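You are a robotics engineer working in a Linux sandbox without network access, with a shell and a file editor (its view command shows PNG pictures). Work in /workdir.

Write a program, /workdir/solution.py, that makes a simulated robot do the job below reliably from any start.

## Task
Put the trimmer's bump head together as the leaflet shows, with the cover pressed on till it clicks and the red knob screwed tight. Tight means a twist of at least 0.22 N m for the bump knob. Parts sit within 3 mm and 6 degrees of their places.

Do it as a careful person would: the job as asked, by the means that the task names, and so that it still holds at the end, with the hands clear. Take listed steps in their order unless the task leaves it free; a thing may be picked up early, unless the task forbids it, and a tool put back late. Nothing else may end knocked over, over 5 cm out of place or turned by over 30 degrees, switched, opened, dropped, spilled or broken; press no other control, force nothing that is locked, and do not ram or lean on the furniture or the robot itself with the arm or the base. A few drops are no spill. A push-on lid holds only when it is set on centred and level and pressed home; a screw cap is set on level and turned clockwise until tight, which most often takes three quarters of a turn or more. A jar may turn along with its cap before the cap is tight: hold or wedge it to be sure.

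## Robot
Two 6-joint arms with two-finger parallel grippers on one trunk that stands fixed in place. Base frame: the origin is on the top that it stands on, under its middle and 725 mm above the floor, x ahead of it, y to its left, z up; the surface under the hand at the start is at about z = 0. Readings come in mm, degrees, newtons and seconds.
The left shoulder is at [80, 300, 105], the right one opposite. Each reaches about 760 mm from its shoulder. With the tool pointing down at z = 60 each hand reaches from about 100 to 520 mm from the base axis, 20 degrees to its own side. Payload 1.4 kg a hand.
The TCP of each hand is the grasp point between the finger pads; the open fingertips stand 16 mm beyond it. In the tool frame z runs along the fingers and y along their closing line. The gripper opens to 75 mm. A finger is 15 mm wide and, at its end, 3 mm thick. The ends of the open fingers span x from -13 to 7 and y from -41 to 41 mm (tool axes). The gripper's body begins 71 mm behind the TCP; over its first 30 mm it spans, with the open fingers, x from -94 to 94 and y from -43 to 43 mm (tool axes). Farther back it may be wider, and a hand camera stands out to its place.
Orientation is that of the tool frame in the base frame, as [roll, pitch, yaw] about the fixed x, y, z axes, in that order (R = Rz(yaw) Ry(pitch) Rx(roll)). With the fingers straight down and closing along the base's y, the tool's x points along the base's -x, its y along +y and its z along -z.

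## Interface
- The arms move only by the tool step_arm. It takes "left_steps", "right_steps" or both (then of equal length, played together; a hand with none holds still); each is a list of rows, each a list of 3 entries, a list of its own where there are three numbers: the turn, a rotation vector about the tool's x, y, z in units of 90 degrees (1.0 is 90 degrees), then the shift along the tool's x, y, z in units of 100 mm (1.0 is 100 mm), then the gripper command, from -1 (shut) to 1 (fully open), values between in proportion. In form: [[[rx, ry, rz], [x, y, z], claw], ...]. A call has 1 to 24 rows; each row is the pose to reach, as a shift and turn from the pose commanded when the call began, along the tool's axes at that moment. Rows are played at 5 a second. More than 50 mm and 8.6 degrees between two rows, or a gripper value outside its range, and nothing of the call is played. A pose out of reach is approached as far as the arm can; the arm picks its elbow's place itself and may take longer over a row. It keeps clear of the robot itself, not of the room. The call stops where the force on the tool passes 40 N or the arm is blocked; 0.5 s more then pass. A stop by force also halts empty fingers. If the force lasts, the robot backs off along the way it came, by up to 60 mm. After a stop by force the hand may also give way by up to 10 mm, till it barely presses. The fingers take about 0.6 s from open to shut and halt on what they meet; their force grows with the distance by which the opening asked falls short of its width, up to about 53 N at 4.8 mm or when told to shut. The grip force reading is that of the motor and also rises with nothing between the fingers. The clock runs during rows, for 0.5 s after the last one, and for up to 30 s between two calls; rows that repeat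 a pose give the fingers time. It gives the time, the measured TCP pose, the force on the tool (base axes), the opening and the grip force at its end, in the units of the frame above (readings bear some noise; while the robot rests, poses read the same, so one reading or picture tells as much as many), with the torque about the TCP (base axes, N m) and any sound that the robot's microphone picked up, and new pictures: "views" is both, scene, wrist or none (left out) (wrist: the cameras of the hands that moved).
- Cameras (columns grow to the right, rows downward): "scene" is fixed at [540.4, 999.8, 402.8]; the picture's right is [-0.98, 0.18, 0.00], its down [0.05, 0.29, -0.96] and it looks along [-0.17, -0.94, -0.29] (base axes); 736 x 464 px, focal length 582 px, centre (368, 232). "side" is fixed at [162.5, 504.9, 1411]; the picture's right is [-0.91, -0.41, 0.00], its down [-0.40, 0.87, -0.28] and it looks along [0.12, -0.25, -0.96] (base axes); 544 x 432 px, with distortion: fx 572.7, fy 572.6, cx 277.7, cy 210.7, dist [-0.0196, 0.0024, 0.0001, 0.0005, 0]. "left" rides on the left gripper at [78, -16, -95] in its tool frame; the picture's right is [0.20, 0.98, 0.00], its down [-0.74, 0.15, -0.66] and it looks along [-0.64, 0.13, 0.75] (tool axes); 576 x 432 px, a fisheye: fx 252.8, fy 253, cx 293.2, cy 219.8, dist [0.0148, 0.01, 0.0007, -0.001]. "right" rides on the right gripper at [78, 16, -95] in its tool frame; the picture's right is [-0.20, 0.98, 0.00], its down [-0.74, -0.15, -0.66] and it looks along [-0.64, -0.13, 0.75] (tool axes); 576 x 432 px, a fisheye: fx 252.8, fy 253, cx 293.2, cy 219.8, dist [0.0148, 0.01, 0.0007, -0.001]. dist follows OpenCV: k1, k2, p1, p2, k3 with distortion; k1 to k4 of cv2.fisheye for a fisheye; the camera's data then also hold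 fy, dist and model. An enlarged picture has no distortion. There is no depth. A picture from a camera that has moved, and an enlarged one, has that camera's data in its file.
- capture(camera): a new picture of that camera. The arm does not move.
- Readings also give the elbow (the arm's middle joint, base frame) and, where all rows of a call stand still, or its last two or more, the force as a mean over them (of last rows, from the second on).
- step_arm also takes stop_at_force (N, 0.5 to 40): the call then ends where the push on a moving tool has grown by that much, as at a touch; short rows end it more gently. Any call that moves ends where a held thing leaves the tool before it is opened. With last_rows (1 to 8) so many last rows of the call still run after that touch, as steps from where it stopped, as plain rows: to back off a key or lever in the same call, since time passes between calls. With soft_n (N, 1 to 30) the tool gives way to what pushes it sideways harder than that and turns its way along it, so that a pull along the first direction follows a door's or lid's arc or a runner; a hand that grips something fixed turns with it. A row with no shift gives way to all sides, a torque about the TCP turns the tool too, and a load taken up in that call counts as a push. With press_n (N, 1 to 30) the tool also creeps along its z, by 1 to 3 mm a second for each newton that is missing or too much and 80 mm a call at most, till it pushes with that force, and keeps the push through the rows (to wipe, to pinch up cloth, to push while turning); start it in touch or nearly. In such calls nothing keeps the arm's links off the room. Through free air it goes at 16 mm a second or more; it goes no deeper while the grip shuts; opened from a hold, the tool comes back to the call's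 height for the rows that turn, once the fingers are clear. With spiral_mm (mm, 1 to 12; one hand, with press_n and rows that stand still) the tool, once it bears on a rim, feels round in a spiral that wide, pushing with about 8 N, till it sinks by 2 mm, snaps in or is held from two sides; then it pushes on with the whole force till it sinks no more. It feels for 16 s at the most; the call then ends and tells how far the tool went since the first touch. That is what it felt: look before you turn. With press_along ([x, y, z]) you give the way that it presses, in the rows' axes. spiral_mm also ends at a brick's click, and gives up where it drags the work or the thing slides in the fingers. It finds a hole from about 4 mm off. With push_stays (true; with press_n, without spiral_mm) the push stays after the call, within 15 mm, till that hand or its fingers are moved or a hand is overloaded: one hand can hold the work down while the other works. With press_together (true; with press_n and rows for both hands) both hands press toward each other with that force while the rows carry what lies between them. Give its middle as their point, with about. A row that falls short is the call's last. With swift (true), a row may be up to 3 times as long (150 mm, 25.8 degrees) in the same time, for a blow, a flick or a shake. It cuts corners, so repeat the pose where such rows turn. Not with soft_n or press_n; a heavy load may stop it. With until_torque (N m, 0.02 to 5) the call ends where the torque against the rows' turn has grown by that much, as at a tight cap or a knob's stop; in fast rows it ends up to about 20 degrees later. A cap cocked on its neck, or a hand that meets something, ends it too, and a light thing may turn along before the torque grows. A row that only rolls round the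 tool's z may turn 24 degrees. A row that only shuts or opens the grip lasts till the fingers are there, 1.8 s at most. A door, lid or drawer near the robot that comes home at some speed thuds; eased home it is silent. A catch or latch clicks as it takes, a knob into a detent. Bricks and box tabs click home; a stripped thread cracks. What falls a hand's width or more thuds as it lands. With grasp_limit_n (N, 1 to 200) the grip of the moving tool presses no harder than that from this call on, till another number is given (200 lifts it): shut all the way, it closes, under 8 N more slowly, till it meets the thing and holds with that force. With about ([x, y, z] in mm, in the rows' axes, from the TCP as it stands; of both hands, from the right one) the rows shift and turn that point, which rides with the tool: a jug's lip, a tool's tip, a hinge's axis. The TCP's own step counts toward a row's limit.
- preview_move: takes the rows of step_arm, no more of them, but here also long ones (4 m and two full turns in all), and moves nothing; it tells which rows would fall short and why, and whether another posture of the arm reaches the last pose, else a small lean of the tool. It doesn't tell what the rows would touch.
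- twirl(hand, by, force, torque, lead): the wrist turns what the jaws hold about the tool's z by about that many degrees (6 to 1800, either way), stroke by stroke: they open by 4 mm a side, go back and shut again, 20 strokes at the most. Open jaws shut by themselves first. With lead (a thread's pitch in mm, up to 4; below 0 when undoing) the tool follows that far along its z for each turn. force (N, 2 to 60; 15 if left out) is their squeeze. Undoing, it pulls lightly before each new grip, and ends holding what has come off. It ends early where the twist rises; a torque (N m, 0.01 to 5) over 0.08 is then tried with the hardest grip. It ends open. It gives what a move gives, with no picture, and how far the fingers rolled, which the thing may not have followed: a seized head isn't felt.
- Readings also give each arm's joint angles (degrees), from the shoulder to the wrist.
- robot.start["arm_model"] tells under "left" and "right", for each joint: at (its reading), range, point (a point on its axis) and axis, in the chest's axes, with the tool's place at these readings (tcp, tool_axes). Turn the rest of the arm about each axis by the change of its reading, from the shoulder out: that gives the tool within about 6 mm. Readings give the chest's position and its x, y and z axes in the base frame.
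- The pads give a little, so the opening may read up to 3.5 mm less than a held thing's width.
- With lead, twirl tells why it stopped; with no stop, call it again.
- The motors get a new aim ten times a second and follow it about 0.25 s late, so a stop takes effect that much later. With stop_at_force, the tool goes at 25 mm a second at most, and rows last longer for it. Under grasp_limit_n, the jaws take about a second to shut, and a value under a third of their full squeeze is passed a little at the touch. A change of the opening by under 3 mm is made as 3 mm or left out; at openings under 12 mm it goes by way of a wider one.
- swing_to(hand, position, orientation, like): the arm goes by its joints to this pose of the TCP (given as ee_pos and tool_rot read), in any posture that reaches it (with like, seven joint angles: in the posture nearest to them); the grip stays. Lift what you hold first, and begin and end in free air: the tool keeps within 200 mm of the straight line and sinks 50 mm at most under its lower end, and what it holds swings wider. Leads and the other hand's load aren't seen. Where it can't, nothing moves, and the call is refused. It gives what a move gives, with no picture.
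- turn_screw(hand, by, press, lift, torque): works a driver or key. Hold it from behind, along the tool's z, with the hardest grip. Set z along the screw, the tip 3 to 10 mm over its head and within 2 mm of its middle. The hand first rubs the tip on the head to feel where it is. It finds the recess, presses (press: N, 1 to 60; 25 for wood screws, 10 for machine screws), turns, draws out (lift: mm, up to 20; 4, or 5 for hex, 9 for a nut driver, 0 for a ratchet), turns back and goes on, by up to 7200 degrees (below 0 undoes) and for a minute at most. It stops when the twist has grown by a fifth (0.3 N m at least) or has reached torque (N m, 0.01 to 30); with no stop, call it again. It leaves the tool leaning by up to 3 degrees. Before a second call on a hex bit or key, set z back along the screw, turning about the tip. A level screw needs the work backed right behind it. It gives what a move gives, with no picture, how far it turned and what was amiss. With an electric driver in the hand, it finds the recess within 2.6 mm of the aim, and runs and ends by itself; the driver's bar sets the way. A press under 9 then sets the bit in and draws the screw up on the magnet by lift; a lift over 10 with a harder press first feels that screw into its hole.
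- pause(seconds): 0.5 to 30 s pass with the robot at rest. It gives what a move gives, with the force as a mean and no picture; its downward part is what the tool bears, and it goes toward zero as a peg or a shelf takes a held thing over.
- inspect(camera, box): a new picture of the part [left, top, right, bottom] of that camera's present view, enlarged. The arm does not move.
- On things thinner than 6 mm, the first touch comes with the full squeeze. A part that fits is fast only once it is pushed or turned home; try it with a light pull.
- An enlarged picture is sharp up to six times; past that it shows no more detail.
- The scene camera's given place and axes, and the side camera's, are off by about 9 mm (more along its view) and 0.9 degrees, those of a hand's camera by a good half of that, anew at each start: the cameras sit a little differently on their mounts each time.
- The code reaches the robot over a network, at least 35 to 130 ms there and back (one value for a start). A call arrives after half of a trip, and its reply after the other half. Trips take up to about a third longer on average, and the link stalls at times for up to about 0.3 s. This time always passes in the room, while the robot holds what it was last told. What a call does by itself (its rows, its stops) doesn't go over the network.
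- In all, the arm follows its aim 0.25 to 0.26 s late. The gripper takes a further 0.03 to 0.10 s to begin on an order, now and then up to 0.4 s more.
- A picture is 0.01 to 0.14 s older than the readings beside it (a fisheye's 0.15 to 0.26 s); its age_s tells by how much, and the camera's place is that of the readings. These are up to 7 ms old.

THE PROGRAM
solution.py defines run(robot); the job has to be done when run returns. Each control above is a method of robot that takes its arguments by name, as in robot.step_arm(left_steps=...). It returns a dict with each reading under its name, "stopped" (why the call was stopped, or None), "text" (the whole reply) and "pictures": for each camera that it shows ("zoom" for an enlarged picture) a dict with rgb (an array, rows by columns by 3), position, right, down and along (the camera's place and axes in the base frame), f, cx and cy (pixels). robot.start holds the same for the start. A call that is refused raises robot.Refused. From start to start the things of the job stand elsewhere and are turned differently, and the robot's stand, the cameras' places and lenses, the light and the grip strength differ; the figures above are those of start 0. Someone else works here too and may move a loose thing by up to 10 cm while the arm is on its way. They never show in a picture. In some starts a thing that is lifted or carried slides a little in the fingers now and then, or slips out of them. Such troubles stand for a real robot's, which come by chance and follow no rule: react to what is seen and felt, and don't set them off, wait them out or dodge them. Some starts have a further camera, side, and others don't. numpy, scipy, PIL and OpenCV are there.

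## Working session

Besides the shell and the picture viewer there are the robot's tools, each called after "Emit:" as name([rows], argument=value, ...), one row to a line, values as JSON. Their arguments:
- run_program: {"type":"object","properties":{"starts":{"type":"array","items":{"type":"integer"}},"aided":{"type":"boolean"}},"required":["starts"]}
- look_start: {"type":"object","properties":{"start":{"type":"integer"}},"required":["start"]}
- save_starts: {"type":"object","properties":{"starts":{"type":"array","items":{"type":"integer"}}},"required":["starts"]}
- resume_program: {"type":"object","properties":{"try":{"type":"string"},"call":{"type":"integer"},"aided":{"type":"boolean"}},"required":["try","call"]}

Start 0 reads:
t: 0.0
left_ee_pos: [395.9, 296.8, 112.4]
left_tool_rot: [-179.7, -1.7, -179.9]
left_contact_force: [0.3, 0.1, 0.2]
left_ft_torque: [0.01, -0.01, 0.02]
left_width: 75.0
left_gripper_force: 0.0
left_joint angles: [0.4, 25.8, 0.0, 76.0, 79.9, 89.7, 0.4]
left_elbow: [195.0, 299.0, 343.1]
right_ee_pos: [395.3, -297.0, 120.9]
right_tool_rot: [179.9, -2.6, 179.9]
right_contact_force: [-0.2, 0.7, -0.6]
right_ft_torque: [0.0, 0.05, -0.04]
right_width: 75.0
right_gripper_force: 0.0
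right_joint angles: [0.4, 26.7, 0.0, 73.0, 82.9, 89.8, 0.5]
right_elbow: [199.0, -299.0, 340.9]
chest position: [0.1, 0.0, 105.2]
chest axes: [[1.0, 0.0, 0.0], [0.0, 1.0, 0.0], [0.0, 0.0, 1.0]]
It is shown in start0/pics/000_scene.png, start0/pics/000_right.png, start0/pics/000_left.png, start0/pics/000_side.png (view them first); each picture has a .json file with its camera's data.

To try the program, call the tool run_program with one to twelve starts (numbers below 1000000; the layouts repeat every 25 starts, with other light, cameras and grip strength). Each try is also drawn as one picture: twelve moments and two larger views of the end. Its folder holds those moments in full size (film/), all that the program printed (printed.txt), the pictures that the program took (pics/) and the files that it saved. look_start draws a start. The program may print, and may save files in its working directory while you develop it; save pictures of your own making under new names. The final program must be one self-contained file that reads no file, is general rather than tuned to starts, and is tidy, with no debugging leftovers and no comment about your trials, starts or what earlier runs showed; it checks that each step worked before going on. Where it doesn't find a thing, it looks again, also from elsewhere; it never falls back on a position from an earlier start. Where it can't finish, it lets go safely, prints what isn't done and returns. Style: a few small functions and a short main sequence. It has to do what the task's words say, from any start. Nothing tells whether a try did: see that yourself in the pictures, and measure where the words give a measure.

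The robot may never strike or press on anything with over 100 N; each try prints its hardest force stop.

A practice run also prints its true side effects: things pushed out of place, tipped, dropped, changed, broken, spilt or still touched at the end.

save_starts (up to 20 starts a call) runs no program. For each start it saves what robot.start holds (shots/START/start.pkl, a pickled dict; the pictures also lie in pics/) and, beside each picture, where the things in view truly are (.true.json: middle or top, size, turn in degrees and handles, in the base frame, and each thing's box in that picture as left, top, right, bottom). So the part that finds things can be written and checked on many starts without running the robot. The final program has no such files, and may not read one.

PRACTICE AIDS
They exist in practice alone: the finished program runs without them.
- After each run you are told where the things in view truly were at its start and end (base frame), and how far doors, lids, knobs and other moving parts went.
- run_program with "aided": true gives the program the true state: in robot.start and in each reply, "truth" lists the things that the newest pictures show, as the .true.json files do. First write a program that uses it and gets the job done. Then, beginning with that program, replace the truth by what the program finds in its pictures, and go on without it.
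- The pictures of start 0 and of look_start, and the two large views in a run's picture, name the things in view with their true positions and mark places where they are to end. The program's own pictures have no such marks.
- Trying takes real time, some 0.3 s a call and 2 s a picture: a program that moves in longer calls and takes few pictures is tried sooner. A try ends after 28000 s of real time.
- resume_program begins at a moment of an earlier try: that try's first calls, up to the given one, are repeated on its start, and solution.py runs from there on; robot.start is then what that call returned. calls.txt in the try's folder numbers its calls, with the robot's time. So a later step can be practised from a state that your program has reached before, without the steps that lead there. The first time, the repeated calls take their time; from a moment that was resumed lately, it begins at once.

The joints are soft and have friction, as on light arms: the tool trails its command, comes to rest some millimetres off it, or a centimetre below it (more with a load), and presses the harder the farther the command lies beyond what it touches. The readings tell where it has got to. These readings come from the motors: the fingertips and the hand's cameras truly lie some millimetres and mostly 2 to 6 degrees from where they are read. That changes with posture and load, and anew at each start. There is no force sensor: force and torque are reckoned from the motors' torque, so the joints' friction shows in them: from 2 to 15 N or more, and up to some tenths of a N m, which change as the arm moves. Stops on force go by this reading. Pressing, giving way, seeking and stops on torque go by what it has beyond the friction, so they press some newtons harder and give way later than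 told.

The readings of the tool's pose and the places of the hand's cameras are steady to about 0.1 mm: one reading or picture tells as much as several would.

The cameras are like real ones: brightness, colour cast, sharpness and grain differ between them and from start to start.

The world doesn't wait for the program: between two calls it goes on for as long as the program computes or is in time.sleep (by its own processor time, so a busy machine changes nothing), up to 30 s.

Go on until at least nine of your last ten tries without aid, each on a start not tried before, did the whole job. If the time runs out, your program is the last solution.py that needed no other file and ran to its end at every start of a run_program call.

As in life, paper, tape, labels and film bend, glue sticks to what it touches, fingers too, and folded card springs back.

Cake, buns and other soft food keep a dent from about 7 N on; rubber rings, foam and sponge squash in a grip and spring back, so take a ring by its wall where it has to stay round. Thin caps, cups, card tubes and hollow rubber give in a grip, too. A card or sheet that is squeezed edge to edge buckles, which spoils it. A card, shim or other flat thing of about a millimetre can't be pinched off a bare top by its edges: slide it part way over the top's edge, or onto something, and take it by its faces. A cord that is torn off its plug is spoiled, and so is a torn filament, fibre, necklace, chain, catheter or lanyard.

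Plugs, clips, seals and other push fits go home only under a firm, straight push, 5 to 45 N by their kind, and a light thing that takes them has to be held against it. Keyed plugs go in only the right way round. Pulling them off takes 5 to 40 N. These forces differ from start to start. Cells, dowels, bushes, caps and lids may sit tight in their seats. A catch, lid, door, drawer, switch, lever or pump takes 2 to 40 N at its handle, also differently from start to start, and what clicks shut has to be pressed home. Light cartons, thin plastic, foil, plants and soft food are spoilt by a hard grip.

```bash
cd /workdir; ls -laR . | head -50; cat start0/pics/*.json; nproc; free -g; python3 -V
```

```text
.:
total 16
drwxr-xr-x  4 agent agent 4096 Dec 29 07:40 .
drwxr-xr-x 22 root  root  4096 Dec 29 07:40 ..
drwxr-xr-x  2 agent agent 4096 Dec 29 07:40 pics
drwxr-xr-x  3 agent agent 4096 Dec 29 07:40 start0

./pics:
total 8
drwxr-xr-x 2 agent agent 4096 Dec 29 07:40 .
drwxr-xr-x 4 agent agent 4096 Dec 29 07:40 ..

./start0:
total 12
drwxr-xr-x 3 agent agent 4096 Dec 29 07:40 .
drwxr-xr-x 4 agent agent 4096 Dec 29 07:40 ..
drwxr-xr-x 2 agent agent 4096 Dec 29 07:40 pics

./start0/pics:
total 1544
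drwxr-xr-x 2 agent agent   4096 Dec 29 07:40 .
drwxr-xr-x 3 agent agent   4096 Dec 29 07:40 ..
-rw-r--r-- 1 agent agent    268 Jan  1  1970 000_left.json
-rw-r--r-- 1 agent agent 323062 Jan  1  1970 000_left.png
-rw-r--r-- 1 agent agent    270 Jan  1  1970 000_right.json
-rw-r--r-- 1 agent agent 280786 Jan  1  1970 000_right.png
-rw-r--r-- 1 agent agent    195 Jan  1  1970 000_scene.json
-rw-r--r-- 1 agent agent 556014 Jan  1  1970 000_scene.png
-rw-r--r-- 1 agent agent    272 Jan  1  1970 000_side.json
-rw-r--r-- 1 agent agent 389786 Jan  1  1970 000_side.png
{"position": [321.2, 282.0, 209.1], "right": [-0.2029, 0.9791, 0.0037], "down": [0.7567, 0.1545, 0.6352], "along": [0.6214, 0.1317, -0.7723], "f": 252.8, "cx": 293.2, "cy": 219.8, "fy": 253.0, "dist": [0.0148, 0.01, 0.0007, -0.001], "model": "fisheye", "age_s": 0.235}{"position": [321.5, -280.1, 219.0], "right": [0.206, 0.9785, -0.0041], "down": [0.7659, -0.1587, 0.6231], "along": [0.6091, -0.1316, -0.7822], "f": 252.8, "cx": 293.2, "cy": 219.8, "fy": 253.0, "dist": [0.0148, 0.01, 0.0007, -0.001], "model": "fisheye", "age_s": 0.186}{"position": [540.4, 999.8, 402.8], "right": [-0.9845, 0.1755, 0.0], "down": [0.0511, 0.2866, -0.9567], "along": [-0.1679, -0.9418, -0.2911], "f": 582.1, "cx": 368.0, "cy": 232.0, "age_s": 0.033}{"position": [162.5, 504.9, 1411.0], "right": [-0.91, -0.4145, 0.0], "down": [-0.3981, 0.874, -0.2786], "along": [0.1155, -0.2535, -0.9604], "f": 572.7, "cx": 277.7, "cy": 210.7, "fy": 572.6, "dist": [-0.0196, 0.0024, 0.0001, 0.0005, 0], "model": "radial", "age_s": 0.037}2
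               total        used        free      shared  buff/cache   available
Mem:               3           0           3           0           0           3
Swap:              0           0           0
Python 3.13.15
```

View /workdir/start0/pics/000_scene.png

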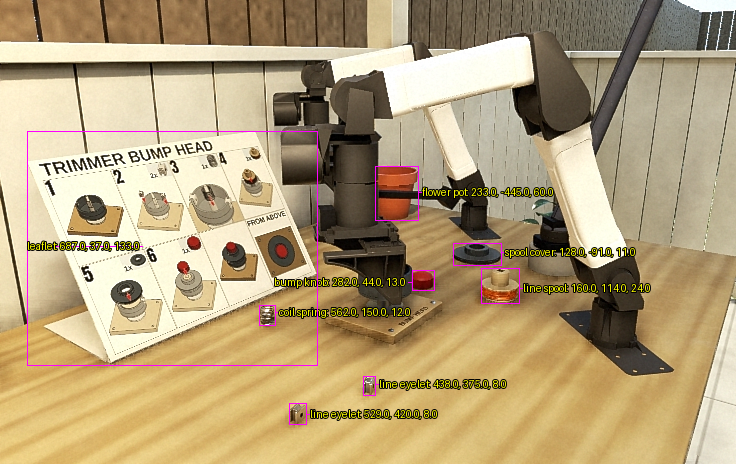

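View /workdir/start0/pics/000_right.png

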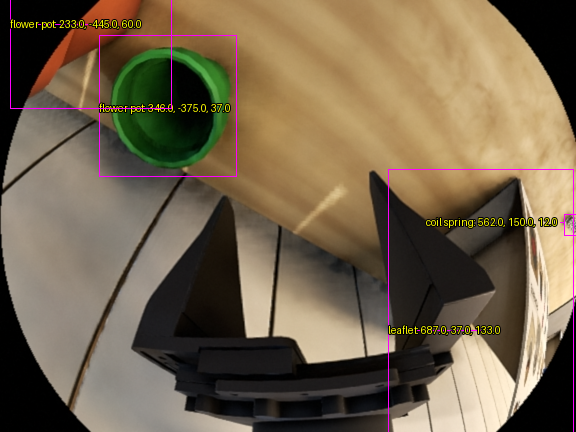

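View /workdir/start0/pics/000_left.png

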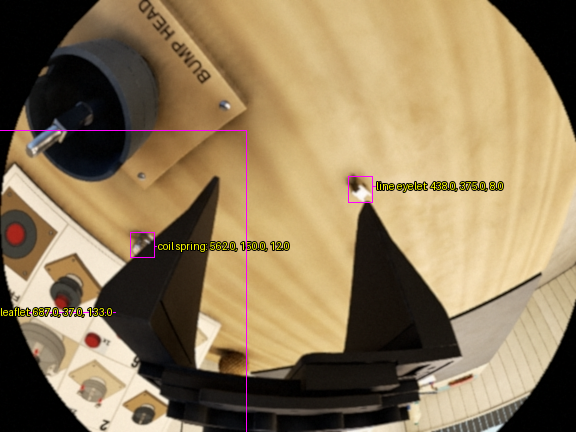

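View /workdir/start0/pics/000_side.png

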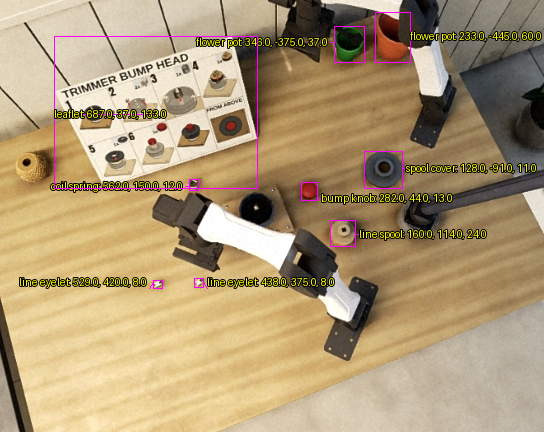

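Emit:
save_starts(starts=[0,1,2,3,4,5,6,7,8,9,10,11,12])

```text
shots/0: start.pkl, pics/000_scene.true.json, pics/000_right.true.json, pics/000_left.true.json, pics/000_side.true.json
shots/1: start.pkl, pics/000_scene.true.json, pics/000_right.true.json, pics/000_left.true.json, pics/000_side.true.json
shots/2: start.pkl, pics/000_scene.true.json, pics/000_right.true.json, pics/000_left.true.json, pics/000_side.true.json
shots/3: start.pkl, pics/000_scene.true.json, pics/000_right.true.json, pics/000_left.true.json, pics/000_side.true.json
shots/4: start.pkl, pics/000_scene.true.json, pics/000_right.true.json, pics/000_left.true.json, pics/000_side.true.json
shots/5: start.pkl, pics/000_scene.true.json, pics/000_right.true.json, pics/000_left.true.json, pics/000_side.true.json
shots/6: start.pkl, pics/000_scene.true.json, pics/000_right.true.json, pics/000_left.true.json, pics/000_side.true.json
shots/7: start.pkl, pics/000_scene.true.json, pics/000_right.true.json, pics/000_left.true.json, pics/000_side.true.json
shots/8: start.pkl, pics/000_scene.true.json, pics/000_right.true.json, pics/000_left.true.json, pics/000_side.true.json
shots/9: start.pkl, pics/000_scene.true.json, pics/000_right.true.json, pics/000_left.true.json, pics/000_side.true.json
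shots/10: start.pkl, pics/000_scene.true.json, pics/000_right.true.json, pics/000_left.true.json, pics/000_side.true.json
shots/11: start.pkl, pics/000_scene.true.json, pics/000_right.true.json, pics/000_left.true.json, pics/000_side.true.json
shots/12: start.pkl, pics/000_scene.true.json, pics/000_right.true.json, pics/000_left.true.json, pics/000_side.true.json
```

```bash
cd /workdir; ls -R shots | head -40; for f in shots/0/pics/*true.json shots/0/*true.json; do echo $f; cat $f; echo; done; pip list 2>/dev/null
```

```text
shots:
0
1
10
11
12
2
3
4
5
6
7
8
9

shots/0:
pics
start.pkl

shots/0/pics:
000_left.json
000_left.png
000_left.true.json
000_right.json
000_right.png
000_right.true.json
000_scene.json
000_scene.png
000_scene.true.json
000_side.json
000_side.png
000_side.true.json

shots/1:
pics
start.pkl

shots/1/pics:
000_left.json
000_left.png
shots/0/pics/000_left.true.json
{"time_s": 0.0, "things": [{"name": "line eyelet", "centre": [529.0, 420.0, 8.0], "size": [12.0, 18.0, 16.0], "yaw": -40.0, "tilt": 0, "foot_top_z": [0.0, 16.0]}, {"name": "line eyelet", "centre": [438.0, 375.0, 8.0], "size": [12.0, 18.0, 16.0], "yaw": -25.0, "tilt": 0, "foot_top_z": [0.0, 16.0], "box": [348, 176, 372, 202]}, {"name": "coil spring", "centre": [562.0, 150.0, 12.0], "size": [22.0, 22.0, 24.0], "yaw": 115.0, "tilt": 0, "foot_top_z": [0.0, 24.0], "box": [130, 232, 154, 257]}, {"name": "line spool", "centre": [160.0, 114.0, 24.0], "size": [62.0, 62.0, 47.0], "yaw": -54.0, "tilt": 0, "foot_top_z": [0.0, 47.0]}, {"name": "spool cover", "centre": [128.0, -91.0, 11.0], "size": [98.0, 98.0, 22.0], "yaw": -47.0, "tilt": 0, "foot_top_z": [0.0, 23.0]}, {"name": "bump knob", "centre": [282.0, 44.0, 13.0], "size": [42.0, 42.0, 26.0], "yaw": 31.0, "tilt": 0, "foot_top_z": [0.0, 26.0]}, {"name":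 "flower pot", "centre": [346.0, -375.0, 37.0], "size": [80.0, 80.0, 74.0], "yaw": -135.0, "tilt": 0, "foot_top_z": [0.0, 74.0]}, {"name": "flower pot", "centre": [233.0, -445.0, 60.0], "size": [130.0, 130.0, 120.0], "yaw": -135.0, "tilt": 0, "foot_top_z": [0.0, 120.0]}, {"name": "leaflet", "centre": [687.0, 37.0, 133.0], "size": [420.0, 193.0, 265.0], "yaw": -137.0, "tilt": 0, "foot_top_z": [0.0, 265.0], "box": [-1, 130, 246, 495]}]}
shots/0/pics/000_right.true.json
{"time_s": 0.0, "things": [{"name": "line eyelet", "centre": [529.0, 420.0, 8.0], "size": [12.0, 18.0, 16.0], "yaw": -40.0, "tilt": 0, "foot_top_z": [0.0, 16.0]}, {"name": "line eyelet", "centre": [438.0, 375.0, 8.0], "size": [12.0, 18.0, 16.0], "yaw": -25.0, "tilt": 0, "foot_top_z": [0.0, 16.0]}, {"name": "coil spring", "centre": [562.0, 150.0, 12.0], "size": [22.0, 22.0, 24.0], "yaw": 115.0, "tilt": 0, "foot_top_z": [0.0, 24.0], "box": [564, 214, 581, 235]}, {"name": "line spool", "centre": [160.0, 114.0, 24.0], "size": [62.0, 62.0, 47.0], "yaw": -54.0, "tilt": 0, "foot_top_z": [0.0, 47.0]}, {"name": "spool cover", "centre": [128.0, -91.0, 11.0], "size": [98.0, 98.0, 22.0], "yaw": -47.0, "tilt": 0, "foot_top_z": [0.0, 23.0]}, {"name": "bump knob", "centre": [282.0, 44.0, 13.0], "size": [42.0, 42.0, 26.0], "yaw": 31.0, "tilt": 0, "foot_top_z": [0.0, 26.0]}, {"name": "flower pot", "centre": [346.0, -375.0, 37.0], "size": [80.0, 80.0, 74.0], "yaw": -135.0, "tilt": 0, "foot_top_z": [0.0, 74.0], "box": [99, 35, 236, 176]}, {"name": "flower pot", "centre": [233.0, -445.0, 60.0], "size": [130.0, 130.0, 120.0], "yaw": -135.0, "tilt": 0, "foot_top_z": [0.0, 120.0], "box": [10, -61, 171, 108]}, {"name": "leaflet", "centre": [687.0, 37.0, 133.0], "size": [420.0, 193.0, 265.0], "yaw": -137.0, "tilt": 0, "foot_top_z":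 [0.0, 265.0], "box": [388, 169, 573, 497]}]}
shots/0/pics/000_scene.true.json
{"time_s": 0.0, "things": [{"name": "line eyelet", "centre": [529.0, 420.0, 8.0], "size": [12.0, 18.0, 16.0], "yaw": -40.0, "tilt": 0, "foot_top_z": [0.0, 16.0], "box": [289, 403, 306, 424]}, {"name": "line eyelet", "centre": [438.0, 375.0, 8.0], "size": [12.0, 18.0, 16.0], "yaw": -25.0, "tilt": 0, "foot_top_z": [0.0, 16.0], "box": [363, 376, 375, 395]}, {"name": "coil spring", "centre": [562.0, 150.0, 12.0], "size": [22.0, 22.0, 24.0], "yaw": 115.0, "tilt": 0, "foot_top_z": [0.0, 24.0], "box": [259, 305, 275, 325]}, {"name": "line spool", "centre": [160.0, 114.0, 24.0], "size": [62.0, 62.0, 47.0], "yaw": -54.0, "tilt": 0, "foot_top_z": [0.0, 47.0], "box": [481, 268, 519, 303]}, {"name": "spool cover", "centre": [128.0, -91.0, 11.0], "size": [98.0, 98.0, 22.0], "yaw": -47.0, "tilt": 0, "foot_top_z": [0.0, 23.0], "box": [453, 243, 501, 265]}, {"name": "bump knob", "centre": [282.0, 44.0, 13.0], "size": [42.0, 42.0, 26.0], "yaw": 31.0, "tilt": 0, "foot_top_z": [0.0, 26.0], "box": [412, 270, 434, 290]}, {"name": "flower pot", "centre": [346.0, -375.0, 37.0], "size": [80.0, 80.0, 74.0], "yaw": -135.0, "tilt": 0, "foot_top_z": [0.0, 74.0]}, {"name": "flower pot", "centre": [233.0, -445.0, 60.0], "size": [130.0, 130.0, 120.0], "yaw": -135.0, "tilt": 0, "foot_top_z": [0.0, 120.0], "box": [375, 166, 418, 220]}, {"name": "leaflet", "centre": [687.0, 37.0, 133.0], "size": [420.0, 193.0, 265.0], "yaw": -137.0, "tilt": 0, "foot_top_z": [0.0, 265.0], "box": [27, 131, 317, 365]}]}
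shots/0/pics/000_side.true.json
{"time_s": 0.0, "things": [{"name": "line eyelet", "centre": [529.0, 420.0, 8.0], "size": [12.0, 18.0, 16.0], "yaw": -40.0, "tilt": 0, "foot_top_z": [0.0, 16.0], "box": [153, 280, 162, 288]}, {"name": "line eyelet", "centre": [438.0, 375.0, 8.0], "size": [12.0, 18.0, 16.0], "yaw": -25.0, "tilt": 0, "foot_top_z": [0.0, 16.0], "box": [194, 278, 203, 287]}, {"name": "coil spring", "centre": [562.0, 150.0, 12.0], "size": [22.0, 22.0, 24.0], "yaw": 115.0, "tilt": 0, "foot_top_z": [0.0, 24.0], "box": [189, 179, 198, 190]}, {"name": "line spool", "centre": [160.0, 114.0, 24.0], "size": [62.0, 62.0, 47.0], "yaw": -54.0, "tilt": 0, "foot_top_z": [0.0, 47.0], "box": [330, 220, 355, 246]}, {"name": "spool cover", "centre": [128.0, -91.0, 11.0], "size": [98.0, 98.0, 22.0], "yaw": -47.0, "tilt": 0, "foot_top_z": [0.0, 23.0], "box": [364, 151, 402, 188]}, {"name": "bump knob", "centre": [282.0, 44.0, 13.0], "size": [42.0, 42.0, 26.0], "yaw": 31.0, "tilt": 0, "foot_top_z": [0.0, 26.0], "box": [301, 182, 317, 200]}, {"name": "flower pot", "centre": [346.0, -375.0, 37.0], "size": [80.0, 80.0, 74.0], "yaw": -135.0, "tilt": 0, "foot_top_z": [0.0, 74.0], "box": [334, 26, 364, 62]}, {"name": "flower pot", "centre": [233.0, -445.0, 60.0], "size": [130.0, 130.0, 120.0], "yaw": -135.0, "tilt": 0, "foot_top_z": [0.0, 120.0], "box": [375, 12, 410, 62]}, {"name": "leaflet", "centre": [687.0, 37.0, 133.0], "size": [420.0, 193.0, 265.0], "yaw": -137.0, "tilt": 0, "foot_top_z": [0.0, 265.0], "box": [54, 36, 257, 188]}]}
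shots/0/*true.json
cat: 'shots/0/*true.json': No such file or directory
```

Emit:
save_starts(starts=[13,14,15,16,17,18,19,20,21,22,23,24])

```text
shots/13: start.pkl, pics/000_scene.true.json, pics/000_right.true.json, pics/000_left.true.json, pics/000_side.true.json
shots/14: start.pkl, pics/000_scene.true.json, pics/000_right.true.json, pics/000_left.true.json, pics/000_side.true.json
shots/15: start.pkl, pics/000_scene.true.json, pics/000_right.true.json, pics/000_left.true.json, pics/000_side.true.json
shots/16: start.pkl, pics/000_scene.true.json, pics/000_right.true.json, pics/000_left.true.json, pics/000_side.true.json
shots/17: start.pkl, pics/000_scene.true.json, pics/000_right.true.json, pics/000_left.true.json, pics/000_side.true.json
shots/18: start.pkl, pics/000_scene.true.json, pics/000_right.true.json, pics/000_left.true.json, pics/000_side.true.json
shots/19: start.pkl, pics/000_scene.true.json, pics/000_right.true.json, pics/000_left.true.json, pics/000_side.true.json
shots/20: start.pkl, pics/000_scene.true.json, pics/000_right.true.json, pics/000_left.true.json, pics/000_side.true.json
shots/21: start.pkl, pics/000_scene.true.json, pics/000_right.true.json, pics/000_left.true.json, pics/000_side.true.json
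shots/22: start.pkl, pics/000_scene.true.json, pics/000_right.true.json, pics/000_left.true.json, pics/000_side.true.json
shots/23: start.pkl, pics/000_scene.true.json, pics/000_right.true.json, pics/000_left.true.json, pics/000_side.true.json
shots/24: start.pkl, pics/000_scene.true.json, pics/000_right.true.json, pics/000_left.true.json, pics/000_side.true.json
```

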